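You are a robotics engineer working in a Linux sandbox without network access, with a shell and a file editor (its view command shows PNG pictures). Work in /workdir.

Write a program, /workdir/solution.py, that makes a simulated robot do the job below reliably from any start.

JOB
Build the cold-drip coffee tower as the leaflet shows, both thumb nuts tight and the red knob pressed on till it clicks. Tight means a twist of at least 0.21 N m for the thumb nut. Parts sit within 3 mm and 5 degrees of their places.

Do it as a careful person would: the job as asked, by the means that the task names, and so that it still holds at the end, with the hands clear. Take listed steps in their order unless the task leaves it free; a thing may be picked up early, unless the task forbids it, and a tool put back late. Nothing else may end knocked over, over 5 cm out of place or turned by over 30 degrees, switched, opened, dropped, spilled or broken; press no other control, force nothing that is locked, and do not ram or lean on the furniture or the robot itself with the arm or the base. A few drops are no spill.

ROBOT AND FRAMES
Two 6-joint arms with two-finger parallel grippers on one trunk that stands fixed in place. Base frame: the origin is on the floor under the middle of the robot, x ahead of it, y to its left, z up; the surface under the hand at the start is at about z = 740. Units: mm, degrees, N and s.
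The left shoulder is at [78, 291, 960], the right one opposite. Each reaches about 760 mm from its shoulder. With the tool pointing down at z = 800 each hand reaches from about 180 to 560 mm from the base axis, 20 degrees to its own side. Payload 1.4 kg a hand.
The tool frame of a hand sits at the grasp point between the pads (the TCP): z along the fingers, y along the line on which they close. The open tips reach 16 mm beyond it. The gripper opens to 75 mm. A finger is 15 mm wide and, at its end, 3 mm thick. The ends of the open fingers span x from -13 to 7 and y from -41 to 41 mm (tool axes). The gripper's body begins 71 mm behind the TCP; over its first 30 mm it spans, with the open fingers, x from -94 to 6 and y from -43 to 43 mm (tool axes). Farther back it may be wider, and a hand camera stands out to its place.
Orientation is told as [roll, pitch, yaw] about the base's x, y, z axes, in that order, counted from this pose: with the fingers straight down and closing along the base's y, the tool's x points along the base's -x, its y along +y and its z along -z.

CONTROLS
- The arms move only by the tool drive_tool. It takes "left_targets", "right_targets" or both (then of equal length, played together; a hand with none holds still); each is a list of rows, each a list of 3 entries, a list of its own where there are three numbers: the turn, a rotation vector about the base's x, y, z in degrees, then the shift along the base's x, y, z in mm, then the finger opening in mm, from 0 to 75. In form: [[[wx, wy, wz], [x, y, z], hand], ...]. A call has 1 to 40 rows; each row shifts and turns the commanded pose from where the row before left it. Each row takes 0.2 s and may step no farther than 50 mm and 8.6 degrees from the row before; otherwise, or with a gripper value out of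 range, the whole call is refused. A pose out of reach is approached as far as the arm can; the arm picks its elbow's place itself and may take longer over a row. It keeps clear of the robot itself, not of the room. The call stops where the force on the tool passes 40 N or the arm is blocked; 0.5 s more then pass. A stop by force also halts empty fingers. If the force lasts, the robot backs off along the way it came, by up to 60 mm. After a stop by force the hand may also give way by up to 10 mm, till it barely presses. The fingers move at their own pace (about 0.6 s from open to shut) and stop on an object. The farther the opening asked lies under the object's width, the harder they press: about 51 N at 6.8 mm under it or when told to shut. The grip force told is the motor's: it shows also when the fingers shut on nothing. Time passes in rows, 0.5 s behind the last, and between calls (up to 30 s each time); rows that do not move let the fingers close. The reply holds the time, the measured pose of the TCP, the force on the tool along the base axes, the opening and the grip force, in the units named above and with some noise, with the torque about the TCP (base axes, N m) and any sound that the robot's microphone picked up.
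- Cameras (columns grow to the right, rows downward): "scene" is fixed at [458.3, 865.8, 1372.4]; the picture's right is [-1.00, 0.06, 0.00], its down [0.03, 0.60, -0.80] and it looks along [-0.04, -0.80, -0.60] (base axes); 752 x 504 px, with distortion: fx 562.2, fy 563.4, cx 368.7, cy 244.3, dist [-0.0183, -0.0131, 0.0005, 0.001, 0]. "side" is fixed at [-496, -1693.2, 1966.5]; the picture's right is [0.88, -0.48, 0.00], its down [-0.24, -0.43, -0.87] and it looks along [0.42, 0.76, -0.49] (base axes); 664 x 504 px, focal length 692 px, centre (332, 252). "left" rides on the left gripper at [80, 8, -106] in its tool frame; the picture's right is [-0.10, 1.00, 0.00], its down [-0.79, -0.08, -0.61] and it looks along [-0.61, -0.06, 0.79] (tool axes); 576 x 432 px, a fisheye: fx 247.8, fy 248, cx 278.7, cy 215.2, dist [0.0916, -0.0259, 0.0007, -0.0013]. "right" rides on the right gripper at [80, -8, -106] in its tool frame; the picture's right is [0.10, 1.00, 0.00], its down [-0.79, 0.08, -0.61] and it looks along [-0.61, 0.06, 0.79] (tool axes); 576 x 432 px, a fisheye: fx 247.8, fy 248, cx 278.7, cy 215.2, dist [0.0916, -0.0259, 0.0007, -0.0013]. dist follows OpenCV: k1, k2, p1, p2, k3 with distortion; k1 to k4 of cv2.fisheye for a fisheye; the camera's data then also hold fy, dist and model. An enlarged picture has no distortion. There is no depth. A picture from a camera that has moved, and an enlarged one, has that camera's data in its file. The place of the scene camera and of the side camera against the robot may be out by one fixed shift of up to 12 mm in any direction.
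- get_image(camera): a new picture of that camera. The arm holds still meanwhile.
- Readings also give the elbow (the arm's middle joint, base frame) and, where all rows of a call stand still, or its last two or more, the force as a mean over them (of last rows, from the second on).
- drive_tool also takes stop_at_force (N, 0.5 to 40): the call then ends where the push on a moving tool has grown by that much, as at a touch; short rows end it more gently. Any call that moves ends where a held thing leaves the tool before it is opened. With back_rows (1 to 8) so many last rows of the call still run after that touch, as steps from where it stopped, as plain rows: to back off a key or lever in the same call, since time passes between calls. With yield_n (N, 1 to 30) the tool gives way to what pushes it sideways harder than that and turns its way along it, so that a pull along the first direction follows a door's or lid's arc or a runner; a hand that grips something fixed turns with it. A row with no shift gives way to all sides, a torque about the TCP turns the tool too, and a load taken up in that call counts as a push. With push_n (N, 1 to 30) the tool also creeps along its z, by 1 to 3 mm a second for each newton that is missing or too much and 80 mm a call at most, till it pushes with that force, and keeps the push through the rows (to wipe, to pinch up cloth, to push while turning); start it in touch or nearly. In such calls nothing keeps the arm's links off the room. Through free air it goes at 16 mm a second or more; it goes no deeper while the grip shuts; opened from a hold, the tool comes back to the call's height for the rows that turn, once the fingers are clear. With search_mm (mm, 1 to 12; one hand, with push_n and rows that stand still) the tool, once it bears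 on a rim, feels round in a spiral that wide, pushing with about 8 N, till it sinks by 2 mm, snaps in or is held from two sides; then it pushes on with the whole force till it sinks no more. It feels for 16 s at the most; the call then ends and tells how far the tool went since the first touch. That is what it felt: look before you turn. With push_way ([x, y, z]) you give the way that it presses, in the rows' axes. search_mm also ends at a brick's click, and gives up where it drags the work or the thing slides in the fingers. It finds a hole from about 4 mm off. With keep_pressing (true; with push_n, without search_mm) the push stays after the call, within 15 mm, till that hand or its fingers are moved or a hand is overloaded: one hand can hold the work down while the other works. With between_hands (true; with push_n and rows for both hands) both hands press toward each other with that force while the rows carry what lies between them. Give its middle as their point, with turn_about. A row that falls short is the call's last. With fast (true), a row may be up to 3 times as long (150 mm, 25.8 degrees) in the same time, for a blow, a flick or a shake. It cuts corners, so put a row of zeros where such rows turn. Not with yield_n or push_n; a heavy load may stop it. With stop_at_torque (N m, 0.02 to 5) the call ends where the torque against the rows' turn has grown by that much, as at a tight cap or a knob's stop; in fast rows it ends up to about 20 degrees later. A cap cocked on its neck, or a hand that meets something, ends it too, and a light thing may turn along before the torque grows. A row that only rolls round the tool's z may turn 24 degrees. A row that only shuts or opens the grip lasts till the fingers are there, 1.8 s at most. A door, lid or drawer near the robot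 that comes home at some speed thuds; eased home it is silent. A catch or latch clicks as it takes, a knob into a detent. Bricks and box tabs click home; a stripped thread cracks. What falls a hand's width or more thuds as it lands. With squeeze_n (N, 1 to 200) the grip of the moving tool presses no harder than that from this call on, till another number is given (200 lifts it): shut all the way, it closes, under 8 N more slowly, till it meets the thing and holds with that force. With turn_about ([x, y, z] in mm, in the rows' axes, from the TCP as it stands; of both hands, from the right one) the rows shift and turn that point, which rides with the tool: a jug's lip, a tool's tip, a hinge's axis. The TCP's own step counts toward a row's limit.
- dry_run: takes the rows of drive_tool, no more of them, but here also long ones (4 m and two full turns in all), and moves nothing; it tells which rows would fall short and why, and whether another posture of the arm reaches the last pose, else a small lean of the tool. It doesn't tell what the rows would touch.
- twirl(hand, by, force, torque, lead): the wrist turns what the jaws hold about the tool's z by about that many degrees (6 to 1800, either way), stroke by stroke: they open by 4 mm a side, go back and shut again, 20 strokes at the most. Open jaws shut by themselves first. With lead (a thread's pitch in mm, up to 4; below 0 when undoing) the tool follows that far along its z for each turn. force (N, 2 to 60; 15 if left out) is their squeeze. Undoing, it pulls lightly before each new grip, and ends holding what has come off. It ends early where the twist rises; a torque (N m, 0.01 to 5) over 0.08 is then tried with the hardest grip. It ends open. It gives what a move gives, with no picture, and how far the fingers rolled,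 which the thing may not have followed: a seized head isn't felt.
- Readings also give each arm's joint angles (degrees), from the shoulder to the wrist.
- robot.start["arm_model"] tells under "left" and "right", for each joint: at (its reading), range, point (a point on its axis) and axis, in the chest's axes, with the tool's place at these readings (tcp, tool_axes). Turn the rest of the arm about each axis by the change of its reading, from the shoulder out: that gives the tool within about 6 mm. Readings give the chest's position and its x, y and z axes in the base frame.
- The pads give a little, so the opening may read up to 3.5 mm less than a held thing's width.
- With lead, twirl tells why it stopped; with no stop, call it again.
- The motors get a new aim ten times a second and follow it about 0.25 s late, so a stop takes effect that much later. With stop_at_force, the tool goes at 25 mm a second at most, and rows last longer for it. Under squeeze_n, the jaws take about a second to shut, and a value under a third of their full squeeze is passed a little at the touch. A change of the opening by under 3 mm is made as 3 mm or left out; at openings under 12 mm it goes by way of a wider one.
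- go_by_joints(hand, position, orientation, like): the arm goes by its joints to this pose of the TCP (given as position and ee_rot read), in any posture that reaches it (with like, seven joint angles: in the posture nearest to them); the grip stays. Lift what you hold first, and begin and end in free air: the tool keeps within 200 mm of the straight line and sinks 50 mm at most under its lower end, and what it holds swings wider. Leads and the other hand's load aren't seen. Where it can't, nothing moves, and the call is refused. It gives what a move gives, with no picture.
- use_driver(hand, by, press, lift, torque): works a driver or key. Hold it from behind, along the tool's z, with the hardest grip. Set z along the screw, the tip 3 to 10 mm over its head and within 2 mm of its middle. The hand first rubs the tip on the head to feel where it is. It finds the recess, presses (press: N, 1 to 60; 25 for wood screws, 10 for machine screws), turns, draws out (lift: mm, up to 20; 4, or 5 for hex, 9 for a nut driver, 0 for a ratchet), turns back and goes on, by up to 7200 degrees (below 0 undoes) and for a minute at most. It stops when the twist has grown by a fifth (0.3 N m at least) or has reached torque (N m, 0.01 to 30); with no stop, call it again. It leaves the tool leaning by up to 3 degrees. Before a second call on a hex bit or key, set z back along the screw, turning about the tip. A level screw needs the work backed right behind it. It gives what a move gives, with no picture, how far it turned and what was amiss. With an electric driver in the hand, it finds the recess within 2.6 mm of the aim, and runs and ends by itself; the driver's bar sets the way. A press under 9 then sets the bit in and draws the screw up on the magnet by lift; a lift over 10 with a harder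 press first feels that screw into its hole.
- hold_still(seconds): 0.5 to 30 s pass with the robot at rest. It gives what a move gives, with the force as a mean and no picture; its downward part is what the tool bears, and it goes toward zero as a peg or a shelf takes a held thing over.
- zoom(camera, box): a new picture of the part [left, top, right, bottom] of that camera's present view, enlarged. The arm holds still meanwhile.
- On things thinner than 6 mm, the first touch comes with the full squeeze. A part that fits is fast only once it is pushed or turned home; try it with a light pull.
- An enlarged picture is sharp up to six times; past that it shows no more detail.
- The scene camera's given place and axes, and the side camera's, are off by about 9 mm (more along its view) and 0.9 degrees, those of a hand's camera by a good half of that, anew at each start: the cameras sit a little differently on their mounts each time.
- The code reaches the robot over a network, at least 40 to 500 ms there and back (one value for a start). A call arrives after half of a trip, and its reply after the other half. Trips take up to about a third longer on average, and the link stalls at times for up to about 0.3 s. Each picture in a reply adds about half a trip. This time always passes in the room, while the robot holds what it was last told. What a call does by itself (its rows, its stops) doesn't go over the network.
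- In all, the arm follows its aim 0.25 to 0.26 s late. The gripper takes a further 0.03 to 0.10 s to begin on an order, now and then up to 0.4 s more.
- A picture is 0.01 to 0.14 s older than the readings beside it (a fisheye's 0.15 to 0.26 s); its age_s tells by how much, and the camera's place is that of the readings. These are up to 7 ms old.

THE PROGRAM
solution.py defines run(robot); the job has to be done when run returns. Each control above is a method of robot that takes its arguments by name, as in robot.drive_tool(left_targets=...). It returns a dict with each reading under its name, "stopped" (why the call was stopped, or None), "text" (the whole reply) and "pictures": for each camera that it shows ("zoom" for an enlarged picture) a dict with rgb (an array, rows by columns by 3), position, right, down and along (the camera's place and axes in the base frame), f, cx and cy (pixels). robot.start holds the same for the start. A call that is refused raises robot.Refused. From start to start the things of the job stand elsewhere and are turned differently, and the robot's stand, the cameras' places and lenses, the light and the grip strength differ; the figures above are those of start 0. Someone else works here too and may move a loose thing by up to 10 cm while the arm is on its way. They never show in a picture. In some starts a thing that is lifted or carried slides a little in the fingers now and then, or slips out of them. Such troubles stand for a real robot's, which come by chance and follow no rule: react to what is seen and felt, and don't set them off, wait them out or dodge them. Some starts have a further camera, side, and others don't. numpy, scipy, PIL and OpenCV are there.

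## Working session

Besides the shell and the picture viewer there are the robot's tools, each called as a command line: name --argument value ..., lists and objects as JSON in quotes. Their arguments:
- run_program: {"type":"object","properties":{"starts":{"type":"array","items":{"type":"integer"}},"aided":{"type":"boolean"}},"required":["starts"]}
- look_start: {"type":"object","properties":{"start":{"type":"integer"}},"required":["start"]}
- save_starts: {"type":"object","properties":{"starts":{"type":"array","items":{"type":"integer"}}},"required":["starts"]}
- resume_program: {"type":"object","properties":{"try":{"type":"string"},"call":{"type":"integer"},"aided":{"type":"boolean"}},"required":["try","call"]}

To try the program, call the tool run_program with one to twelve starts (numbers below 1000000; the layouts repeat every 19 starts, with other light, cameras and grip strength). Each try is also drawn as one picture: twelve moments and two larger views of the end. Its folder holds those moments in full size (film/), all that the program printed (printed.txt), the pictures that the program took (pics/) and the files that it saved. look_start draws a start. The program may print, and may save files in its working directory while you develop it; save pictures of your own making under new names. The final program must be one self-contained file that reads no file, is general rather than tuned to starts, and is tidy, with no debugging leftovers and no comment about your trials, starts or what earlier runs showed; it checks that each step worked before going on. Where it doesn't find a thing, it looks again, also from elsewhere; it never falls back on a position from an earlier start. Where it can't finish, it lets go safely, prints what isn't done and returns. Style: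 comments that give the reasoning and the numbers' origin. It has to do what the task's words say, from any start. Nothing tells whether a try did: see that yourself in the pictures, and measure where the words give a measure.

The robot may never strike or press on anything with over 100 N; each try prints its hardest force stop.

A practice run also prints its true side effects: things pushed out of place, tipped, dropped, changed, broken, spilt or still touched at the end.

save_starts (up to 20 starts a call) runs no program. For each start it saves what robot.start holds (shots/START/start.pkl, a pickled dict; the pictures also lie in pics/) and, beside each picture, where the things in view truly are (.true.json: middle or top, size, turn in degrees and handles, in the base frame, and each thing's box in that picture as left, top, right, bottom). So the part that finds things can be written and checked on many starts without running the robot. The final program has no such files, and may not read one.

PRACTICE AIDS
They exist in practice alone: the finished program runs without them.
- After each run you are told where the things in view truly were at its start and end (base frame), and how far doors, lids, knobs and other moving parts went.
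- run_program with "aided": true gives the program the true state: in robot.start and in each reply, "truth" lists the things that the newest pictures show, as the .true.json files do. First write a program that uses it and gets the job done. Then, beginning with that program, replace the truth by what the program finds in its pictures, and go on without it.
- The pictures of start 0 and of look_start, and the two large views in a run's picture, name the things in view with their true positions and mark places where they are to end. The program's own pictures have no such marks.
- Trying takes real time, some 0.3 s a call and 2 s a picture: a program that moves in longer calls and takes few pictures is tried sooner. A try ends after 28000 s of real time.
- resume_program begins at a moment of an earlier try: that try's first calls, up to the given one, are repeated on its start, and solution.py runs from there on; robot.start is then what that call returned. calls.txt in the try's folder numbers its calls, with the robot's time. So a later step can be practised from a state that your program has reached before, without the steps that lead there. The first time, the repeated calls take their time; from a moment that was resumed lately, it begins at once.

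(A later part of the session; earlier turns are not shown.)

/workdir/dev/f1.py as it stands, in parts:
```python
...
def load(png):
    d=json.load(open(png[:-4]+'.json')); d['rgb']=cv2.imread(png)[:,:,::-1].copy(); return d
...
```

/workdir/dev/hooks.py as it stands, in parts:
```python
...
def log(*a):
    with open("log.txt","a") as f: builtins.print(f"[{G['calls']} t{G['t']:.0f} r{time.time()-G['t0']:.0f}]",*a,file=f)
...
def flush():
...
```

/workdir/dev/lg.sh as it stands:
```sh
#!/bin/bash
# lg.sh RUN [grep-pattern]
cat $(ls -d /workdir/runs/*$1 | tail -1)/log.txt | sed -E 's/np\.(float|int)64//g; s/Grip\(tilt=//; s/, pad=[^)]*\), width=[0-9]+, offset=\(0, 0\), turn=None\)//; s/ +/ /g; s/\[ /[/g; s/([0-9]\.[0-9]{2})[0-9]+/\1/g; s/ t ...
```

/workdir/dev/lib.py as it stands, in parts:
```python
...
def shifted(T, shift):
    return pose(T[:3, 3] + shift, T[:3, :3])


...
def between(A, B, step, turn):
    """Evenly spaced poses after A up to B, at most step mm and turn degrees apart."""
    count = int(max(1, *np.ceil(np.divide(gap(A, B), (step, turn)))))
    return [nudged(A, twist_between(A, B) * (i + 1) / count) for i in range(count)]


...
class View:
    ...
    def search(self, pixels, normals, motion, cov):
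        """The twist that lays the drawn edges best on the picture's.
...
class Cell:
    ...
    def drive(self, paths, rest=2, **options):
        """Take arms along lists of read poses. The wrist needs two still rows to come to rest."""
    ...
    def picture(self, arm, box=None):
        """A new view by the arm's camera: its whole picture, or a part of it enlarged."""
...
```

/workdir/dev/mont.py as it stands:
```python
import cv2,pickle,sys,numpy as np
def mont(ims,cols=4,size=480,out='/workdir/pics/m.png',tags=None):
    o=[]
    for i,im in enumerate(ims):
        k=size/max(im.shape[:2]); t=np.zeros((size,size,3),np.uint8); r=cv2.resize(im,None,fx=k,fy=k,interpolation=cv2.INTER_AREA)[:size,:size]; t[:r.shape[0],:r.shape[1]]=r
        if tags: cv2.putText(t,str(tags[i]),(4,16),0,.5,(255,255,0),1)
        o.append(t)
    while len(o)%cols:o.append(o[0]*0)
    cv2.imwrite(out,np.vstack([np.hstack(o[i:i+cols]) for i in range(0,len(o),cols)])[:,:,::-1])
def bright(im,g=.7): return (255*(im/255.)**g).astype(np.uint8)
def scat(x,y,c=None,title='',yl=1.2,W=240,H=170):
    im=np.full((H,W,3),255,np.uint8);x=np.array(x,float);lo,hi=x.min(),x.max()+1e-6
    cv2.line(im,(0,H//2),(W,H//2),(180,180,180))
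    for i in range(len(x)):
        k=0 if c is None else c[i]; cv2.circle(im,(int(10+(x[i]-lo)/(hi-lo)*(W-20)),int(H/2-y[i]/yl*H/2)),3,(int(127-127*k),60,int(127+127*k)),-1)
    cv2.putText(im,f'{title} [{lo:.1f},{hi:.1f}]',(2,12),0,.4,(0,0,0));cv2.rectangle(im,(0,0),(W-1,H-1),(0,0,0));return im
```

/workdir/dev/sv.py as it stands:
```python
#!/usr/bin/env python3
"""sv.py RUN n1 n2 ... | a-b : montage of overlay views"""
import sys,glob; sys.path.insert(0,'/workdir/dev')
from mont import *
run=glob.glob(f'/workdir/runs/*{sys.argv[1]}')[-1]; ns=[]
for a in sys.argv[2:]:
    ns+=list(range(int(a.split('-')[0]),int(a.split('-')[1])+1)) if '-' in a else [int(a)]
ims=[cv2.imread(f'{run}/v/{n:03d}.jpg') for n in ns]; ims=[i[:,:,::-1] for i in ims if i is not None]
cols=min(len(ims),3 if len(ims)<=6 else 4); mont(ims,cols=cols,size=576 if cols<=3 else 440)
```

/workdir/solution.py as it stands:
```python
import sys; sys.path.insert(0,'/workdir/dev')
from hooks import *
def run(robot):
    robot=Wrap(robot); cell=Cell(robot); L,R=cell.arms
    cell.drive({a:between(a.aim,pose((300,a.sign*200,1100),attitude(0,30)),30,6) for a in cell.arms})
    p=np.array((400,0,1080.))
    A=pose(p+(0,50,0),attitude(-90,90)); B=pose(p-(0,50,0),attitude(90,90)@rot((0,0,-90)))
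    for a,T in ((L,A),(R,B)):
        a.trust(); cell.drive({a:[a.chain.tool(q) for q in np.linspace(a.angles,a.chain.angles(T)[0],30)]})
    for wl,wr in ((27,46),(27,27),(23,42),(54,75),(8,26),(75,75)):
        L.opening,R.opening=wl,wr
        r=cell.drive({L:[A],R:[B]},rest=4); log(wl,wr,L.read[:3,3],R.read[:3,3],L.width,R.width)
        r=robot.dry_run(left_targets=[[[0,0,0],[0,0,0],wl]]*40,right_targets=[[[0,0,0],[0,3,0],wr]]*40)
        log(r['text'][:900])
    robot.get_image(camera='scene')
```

run_program --starts '[10]' --aided true

```text
start 10: the program ran to its end; ended at 31 s after 16 calls; force stops 0; side effects: none; picture: runs/029_start10/film.png
truly, at the start (base frame, mm): dripper base middle [370.0, 101.0, 852.0], turned -78.0 degrees; long spacer middle [540.0, 449.0, 800.0], turned -90.0 degrees; short spacer middle [540.0, 349.0, 785.0], turned -90.0 degrees; walnut shelf middle [450.0, 339.0, 746.0], turned -84.0 degrees; long spacer middle [540.0, 399.0, 800.0], turned -90.0 degrees; short spacer middle [541.0, 299.0, 785.0], turned -90.0 degrees; walnut shelf middle [335.0, 333.0, 746.0], turned -115.0 degrees; coffee carafe middle [549.0, 39.0, 777.0], turned -107.0 degrees; filter cup middle [530.0, 177.0, 773.0], turned 0.0 degrees; mesh filter middle [367.0, -320.0, 754.0], turned 64.0 degrees; shower disc middle [324.0, -67.0, 748.0], turned -115.0 degrees; seat collar middle [475.0, -82.0, 748.0], turned -43.0 degrees; water reservoir middle [508.0, -237.0, 779.0], turned -83.0 degrees; valve rod middle [541.0, 249.0, 799.0], turned -90.0 degrees; reservoir lid middle [365.0, -213.0, 748.0], turned 52.0 degrees; thumb nut middle [467.0, 516.0, 747.0], turned -89.0 degrees
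truly, at the end (base frame, mm): dripper base middle [370.0, 101.0, 852.0], turned -78.0 degrees; long spacer middle [540.0, 449.0, 800.0], turned -90.0 degrees; short spacer middle [540.0, 349.0, 785.0], turned -90.0 degrees; walnut shelf middle [450.0, 339.0, 746.0], turned -84.0 degrees; long spacer middle [540.0, 399.0, 800.0], turned -90.0 degrees; short spacer middle [541.0, 299.0, 785.0], turned -90.0 degrees; walnut shelf middle [335.0, 333.0, 746.0], turned -115.0 degrees; coffee carafe middle [549.0, 39.0, 777.0], turned -107.0 degrees; filter cup middle [530.0, 177.0, 773.0], turned 0.0 degrees; mesh filter middle [367.0, -320.0, 754.0], turned 64.0 degrees; shower disc middle [324.0, -67.0, 748.0], turned -115.0 degrees; seat collar middle [475.0, -82.0, 748.0], turned -43.0 degrees; water reservoir middle [508.0, -237.0, 779.0], turned -83.0 degrees; valve rod middle [541.0, 249.0, 799.0], turned -90.0 degrees; reservoir lid middle [365.0, -213.0, 748.0], turned 52.0 degrees; thumb nut middle [467.0, 516.0, 747.0], turned -89.0 degrees
```

```bash
cd /workdir; W=700 dev/lg.sh start10
```

```text
[4 r9] 27 46 [403.2 49.9 1080.6] [399.4 -51.3 1077.7] 26.9 46.0
[5 r9] every row is in reach
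[6 r10] 27 27 [403.2 49.9 1080.4] [399.4 -51.3 1077.6] 26.9 26.9
[7 r10] every row is in reach
[8 r11] 23 42 [403. 49.4 1080.6] [399.4 -51.3 1077.7] 23.0 42.1
[9 r12] every row is in reach
[10 r12] 54 75 [403.7 50.1 1080.2] [399.8 -52. 1077.9] 53.8 74.9
[11 r13] every row is in reach
[12 r13] 8 26 [403.5 50.1 1079.9] [399.5 -51.8 1078.1] 8.2 26.1
[13 r14] every row is in reach
[14 r14] 75 75 [403. 49.7 1079.2] [399.6 -51.7 1078.4] 74.9 74.9
[15 r15] every row is in reach
```

```bash
cd /workdir; python3 - <<'E'
s=open('solution.py').read()
i=s.index("    for wl,wr")
s=s[:i]+'''    for wl,wr in ((23,42),(27,27)):
        L.opening,R.opening=wl,wr
        r=cell.drive({L:[A],R:[B]},rest=4); log(wl,wr,L.read[:3,3],R.read[:3,3],L.width,R.width)
        r=robot.dry_run(left_targets=[[[0,0,0],[0,0,0],wl]]*40,right_targets=[[[0,0,0],[0,5,0],wr]]*40)
        log(r['text'][:500])
        for d in (50,65,75,85,95):
            r=cell.drive({R:between(R.aim,shifted(B,(0,d,0)),5,5)},stop_at_force=12); log(d,L.read[:3,3],R.read[:3,3],r['stopped'],R.force)
            if d==85: cell.picture(L); cell.picture(R)
        r=cell.drive({R:between(R.aim,B,10,5)})
    flush()
'''
open('solution.py','w').write(s)
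E
```

```text
(no output)
```

run_program --starts '[10]' --aided true

```text
start 10: the program ran to its end; ended at 48 s after 23 calls; force stops 0; side effects: none; picture: runs/030_start10/film.png
truly, at the start (base frame, mm): dripper base middle [370.0, 101.0, 852.0], turned -78.0 degrees; long spacer middle [540.0, 449.0, 800.0], turned -90.0 degrees; short spacer middle [540.0, 349.0, 785.0], turned -90.0 degrees; walnut shelf middle [450.0, 339.0, 746.0], turned -84.0 degrees; long spacer middle [540.0, 399.0, 800.0], turned -90.0 degrees; short spacer middle [541.0, 299.0, 785.0], turned -90.0 degrees; walnut shelf middle [335.0, 333.0, 746.0], turned -115.0 degrees; coffee carafe middle [549.0, 39.0, 777.0], turned -107.0 degrees; filter cup middle [530.0, 177.0, 773.0], turned 0.0 degrees; mesh filter middle [367.0, -320.0, 754.0], turned 64.0 degrees; shower disc middle [324.0, -67.0, 748.0], turned -115.0 degrees; seat collar middle [475.0, -82.0, 748.0], turned -43.0 degrees; water reservoir middle [508.0, -237.0, 779.0], turned -83.0 degrees; valve rod middle [541.0, 249.0, 799.0], turned -90.0 degrees; reservoir lid middle [365.0, -213.0, 748.0], turned 52.0 degrees; thumb nut middle [467.0, 516.0, 747.0], turned -89.0 degrees
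truly, at the end (base frame, mm): dripper base middle [370.0, 101.0, 852.0], turned -78.0 degrees; long spacer middle [540.0, 449.0, 800.0], turned -90.0 degrees; short spacer middle [540.0, 349.0, 785.0], turned -90.0 degrees; walnut shelf middle [450.0, 339.0, 746.0], turned -84.0 degrees; long spacer middle [540.0, 399.0, 800.0], turned -90.0 degrees; short spacer middle [541.0, 299.0, 785.0], turned -90.0 degrees; walnut shelf middle [335.0, 333.0, 746.0], turned -115.0 degrees; coffee carafe middle [549.0, 39.0, 777.0], turned -107.0 degrees; filter cup middle [530.0, 177.0, 773.0], turned 0.0 degrees; mesh filter middle [367.0, -320.0, 754.0], turned 64.0 degrees; shower disc middle [324.0, -67.0, 748.0], turned -115.0 degrees; seat collar middle [475.0, -82.0, 748.0], turned -43.0 degrees; water reservoir middle [508.0, -237.0, 779.0], turned -83.0 degrees; valve rod middle [541.0, 249.0, 799.0], turned -90.0 degrees; reservoir lid middle [365.0, -213.0, 748.0], turned 52.0 degrees; thumb nut middle [467.0, 516.0, 747.0], turned -89.0 degrees
```

```bash
cd /workdir; W=600 dev/lg.sh start10; python3 dev/sv.py 030_start10 1 2
```

```text
[4 r8] 23 42 [403.6 49.8 1080.8] [399.2 -51.3 1077.9] 23.0 42.1
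[5 r8] every row is in reach
[6 r9] 50 [403.6 49.8 1080.7] [397.6 -1.9 1080.8] None [-1.37 -0.85 0.15]
[7 r10] 65 [403.6 49.8 1080.6] [397.7 12.9 1081. ] None [-1.36 -0.82 0.07]
[8 r11] 75 [403.6 49.8 1080.6] [397.6 23.2 1081.1] None [-1.28 -1. -0.17]
[9 r11] 85 [404.3 51. 1080.4] [400.8 30.7 1080.7] None [-1.22 -4.79 0.46]
[12 r14] STOPPED drive_tool stopped in row 4 (right hand): the force on the tool changed by as much as was asked; the commanded pose now lies on the row's line, as far along as the tool got
[12 r14] 95 [406.2 52.8 1080.1] [406.5 35.4 1081.1] stopped in row 4 (right hand): the force on the tool changed by as much as was asked; the commanded pose now lies on the row's line, as far along as the tool got [-1.63 -11.7 0.08]
[14 r16] 27 27 [405.9 52.5 1080.1] [398.2 -50. 1080.2] 26.9 26.9
[15 r16] every row is in reach
[16 r18] 50 [405.8 52.5 1080.1] [396.3 -0.2 1083.1] None [-1.43 -0.87 -0.05]
[17 r18] 65 [405.8 52.5 1080. ] [396.8 14.4 1082.9] None [-1.41 -1. 0.1 ]
[18 r19] 75 [406.6 52.8 1080.1] [396.5 24.3 1082.9] None [-1.73 -2.66 -0.14]
[19 r20] 85 [412.4 55.8 1080. ] [402.4 30.3 1083.7] None [-2.41 -11.59 0.72]
[22 r22] 95 [418.9 58.8 1079.5] [408.8 36.3 1083.6] None [-2.86 -18.65 1.11]
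```

View /workdir/pics/m.png

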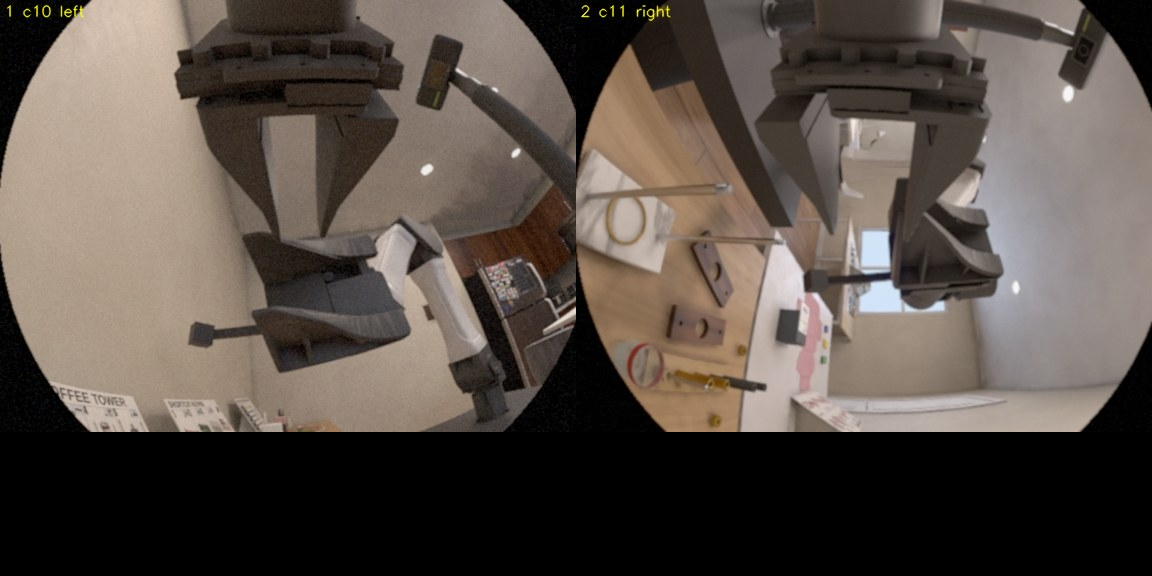

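```bash
cd /workdir; W=100 dev/lg.sh 028_start23 | grep -E "v [0-9]+ . valve" | head -8; W=160 dev/lg.sh 028_start24 | awk -F'[][ ]' '$2>=445 && $2<=458' | cut -c1-160 | tail -8
python3 - <<'E'
import re,subprocess,pickle,cv2,numpy as np
ns=[int(m) for m in re.findall(r'v (\d+) . valve',open('/workdir/runs/028_start23/log.txt').read())]
ims=[]
for n in (ns[0],ns[1],ns[2],ns[3]):
    d=pickle.load(open(f'/workdir/runs/028_start23/v/{n:03d}.pkl','rb')); im=d['picture']['rgb'][::-1,::-1]
    ims.append(cv2.resize((255*(im/255.)**.7).astype(np.uint8),(640,640),interpolation=cv2.INTER_CUBIC))
cv2.imwrite('/workdir/pics/m.png',np.hstack(ims[1:])[:,:,::-1])
E
```

```text
[907 r1764] v 283 L valve ok q0.84 s1.6 n105 d[-0.9 -6.6 0.6] [-0. -0.1 -2.4]
[911 r1766] v 284 L valve ok q0.84 s1.6 n99 d[1.6 -0.8 0. ] [-0.1 -0.1 0.2]
[921 r1784] v 285 R valve ok q0.97 s2.0 n58 d[4.3 -0.2 0.6] [-0. 0.4 -0.1]
[922 r1786] v 286 L valve ok q0.92 s0.8 n89 d[-0.2 -0.1 -1.2] [0. -0. 0.]
[924 r1788] v 287 R valve ok q0.97 s0.3 n62 d[-0.5 -0. -0.1] [-0. 0.2 -0. ]
[925 r1789] v 288 L valve ok q0.92 s0.4 n96 d[-0.1 0. 0. ] [0. -0. -0.]
[930 r1793] v 289 R valve ok q0.94 s0.1 n63 d[0.2 -0. 0. ] [-0. -0.1 -0. ]
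[931 r1794] v 290 L valve ok q0.92 s0.4 n97 d[-0.1 0. 0. ] [0. 0. -0.]
[451 r740] v 171 L shelf 2 ok q0.98 s1.0 n261 d[0. 0.3 0.5] [0.1 0.2 -0.1]
[451 r740] take miss [0.84 0.22 -8.12]
[452 r741] take miss [1.86 0.11 -1.5 ]
[453 r742] take miss [1.72 0.03 -1.29]
[455 r744] closed 64.0 [-1.71 0.47 0.62 -1.29 -2.62 -0.88]
[457 r746] TROUBLE shelf 2 the fingers did not close well on the shelf truth [([273.0, 5.0, 864.0], -86.0, 0), ([222.0, 376.0, 746.0], -96.0, 0)] base [([273.0,
[457 r746] CP shelf 2
[457 r746] relocate shelf 2 [221.84 377.26] [440. 0.] 119.99 7.58 left (-22, tip=2.5, pad=(1.5, 0, 12), width=61, offset=(0, 49.85), turn=90), (-7.58), (-150.0)
```

View /workdir/pics/m.png

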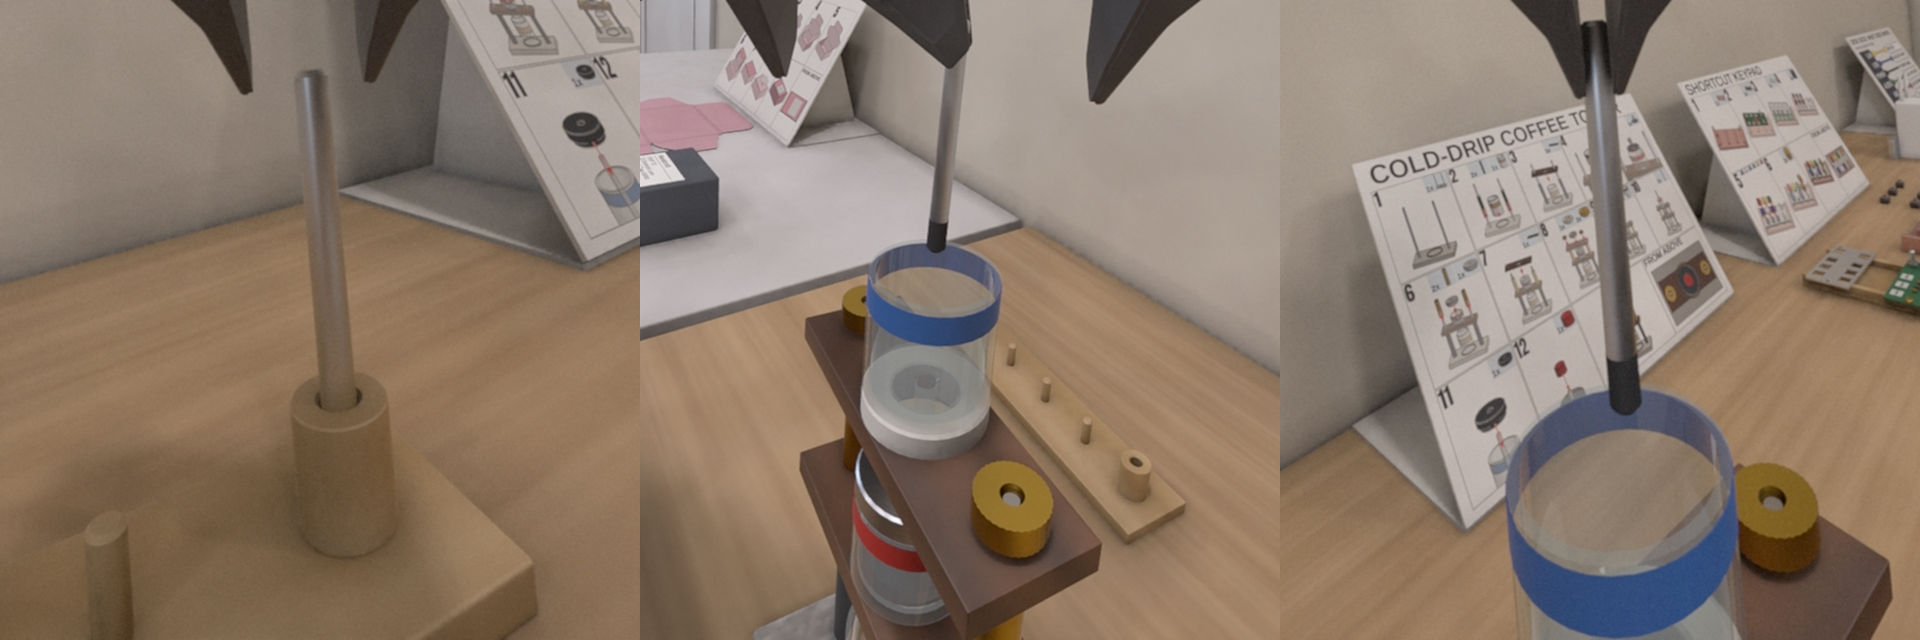

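```bash
cd /workdir; python3 - <<'E'
import re
for s in (21,23,24):
    print('==',s); cur=None;n=0;out=[]
    for l in open(f'runs/028_start{s}/log.txt'):
        m=re.search(r'\] (plan|relocate) (\w+( \d)?)',l)
        if m: cur=m.group(2); armed=False; out=[]
        if 'closed' in l: armed=True; out=[]
        m=re.search(r' v \d+ (.) (\w+(?: \d)?) (ok|BAD) q(\S+) s(\S+) n\d+ d\[(.*?)\] \[(.*?)\]',l)
        if m and cur and armed and m.group(2)==cur:
            d=[float(x) for x in (m.group(6)+' '+m.group(7)).split()]
            if max(map(abs,d))>2.0 or m.group(3)=='BAD': out.append(f"{m.group(1)}{m.group(3)}{m.group(4)} {d}")
        if ('DONE' in l or 'set down' in l) and cur:
            if out: print(cur,' | '.join(out[:3])[:200])
            out=[]; armed=False
E
```

```text
== 21
long 2 Rok0.95 [-4.5, 5.1, -1.5, 0.7, 0.9, 0.4]
long 1 Rok0.99 [-1.9, 3.9, -1.0, -0.1, -0.1, 0.5]
carafe Lok0.61 [-3.3, -0.1, -0.6, 0.1, 0.4, -0.0]
shelf 1 Rok0.92 [-1.2, -4.5, 1.1, -0.2, 0.0, 0.2]
short 1 Rok0.83 [-1.7, 2.9, -0.4, 0.1, 0.3, 0.4]
shelf 2 LBAD0.60 [0.2, -2.9, -0.9, -10.9, -0.1, -1.6]
shelf 2 Rok0.93 [1.7, -2.6, 1.3, -0.1, -0.0, 0.2]
== 23
long 2 Rok0.96 [-6.1, 3.2, -3.9, 0.5, 0.9, 0.4]
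long 1 Rok0.97 [-4.6, 4.6, -3.5, 0.3, 0.2, 0.7]
shelf 1 Rok0.93 [0.7, -3.8, -0.5, -0.8, 0.1, 0.7]
short 1 Rok0.87 [-1.6, 2.8, -1.5, 0.1, -0.0, 0.3]
shelf 2 Rok0.95 [0.2, -2.6, -0.9, -0.5, -0.2, 0.3]
== 24
long 2 Rok0.97 [-5.1, 0.6, -2.3, 0.3, 0.1, 0.3]
long 1 Lok0.98 [-3.9, -1.4, -2.0, -0.4, 0.1, -0.3]
short 2 Rok1.00 [-2.7, 0.6, -0.4, 0.1, -0.0, 0.1] | Lok0.96 [-0.5, 0.5, 1.5, -2.1, -1.8, 0.1]
short 1 Rok0.91 [-2.1, 2.2, -1.3, 0.1, 0.3, 0.3]
shelf 2 Lok0.96 [-0.0, -2.4, -6.8, 0.9, -1.4, 0.5]
shelf 2 Rok0.95 [1.4, 2.0, 2.4, 0.5, -0.2, -0.0] | Rok0.95 [-2.2, -0.5, -0.3, -0.3, -0.5, 0.1]
nut 1 Rok0.82 [1.5, -2.4, -0.4, -0.7, -0.7, 0.1]
nut 2 Lok0.82 [5.2, 2.0, 3.8, 0.2, -0.9, -0.1]
```

```bash
cd /workdir; cp -r dev/src dev/src_ctx6; cat dev/ed.py; grep -n "\.rest\b\|\.last\|check_hold" dev/src/*.py | cut -c1-150
```

```text
def sub(f,a,b):
    import glob
    p=glob.glob(f'/workdir/dev/src/{f}*')[0]; s=open(p).read(); assert s.count(a)==1,(f,s.count(a),a); open(p,'w').write(s.replace(a,b))
def cut(f,a,b,new):
    """replace from marker a up to (not including) marker b (None = end of file)"""
    import glob
    p=glob.glob(f'/workdir/dev/src/{f}*')[0]; s=open(p).read(); assert s.count(a)==1,(f,s.count(a),a); i=s.index(a); j=len(s) if b is None else s.index(b,i+1)
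    open(p,'w').write(s[:i]+new+s[j:])
dev/src/30_chain.py:109:        self.parent = self.rest = None
dev/src/30_chain.py:112:        self.parent, self.rest = parent, rest
dev/src/30_chain.py:116:        return nudged(self.rest, (self.belief.mean if mean is None else mean)[self.slot])
dev/src/30_chain.py:131:        self.shape, self.last = SHAPES[self.kind], None
dev/src/30_chain.py:135:        if self.rest is not None:
dev/src/30_chain.py:136:            self.last = self.pose()[:2, 3]
dev/src/30_chain.py:137:        self.parent = self.rest = None
dev/src/60_room.py:116:        return [body for body in self.bodies.values() if body.rest is not None]
dev/src/60_room.py:185:        arm.note_pose(camera_pose(picture) @ inverse(arm.camera.rest))
dev/src/65_survey.py:82:    body.rest = None
dev/src/75_hands.py:66:    if body.last is not None:
dev/src/75_hands.py:67:        spots = [body.last] * 2 + sorted(spots, key=lambda spot: np.linalg.norm(spot - body.last))
dev/src/75_hands.py:78:            body.rest = None
dev/src/75_hands.py:140:    check_hold(arm)
dev/src/75_hands.py:143:def check_hold(arm):
dev/src/75_hands.py:173:    check_hold(arm)
dev/src/80_tower.py:63:        check_hold(self.arm)
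dev/src/80_tower.py:120:            check_hold(self.arm)
dev/src/80_tower.py:139:        check_hold(self.arm)
dev/src/80_tower.py:161:        rest, seen = body.rest, False
dev/src/80_tower.py:355:            check_hold(arm)
dev/src/80_tower.py:358:        if body.rest is None:
```

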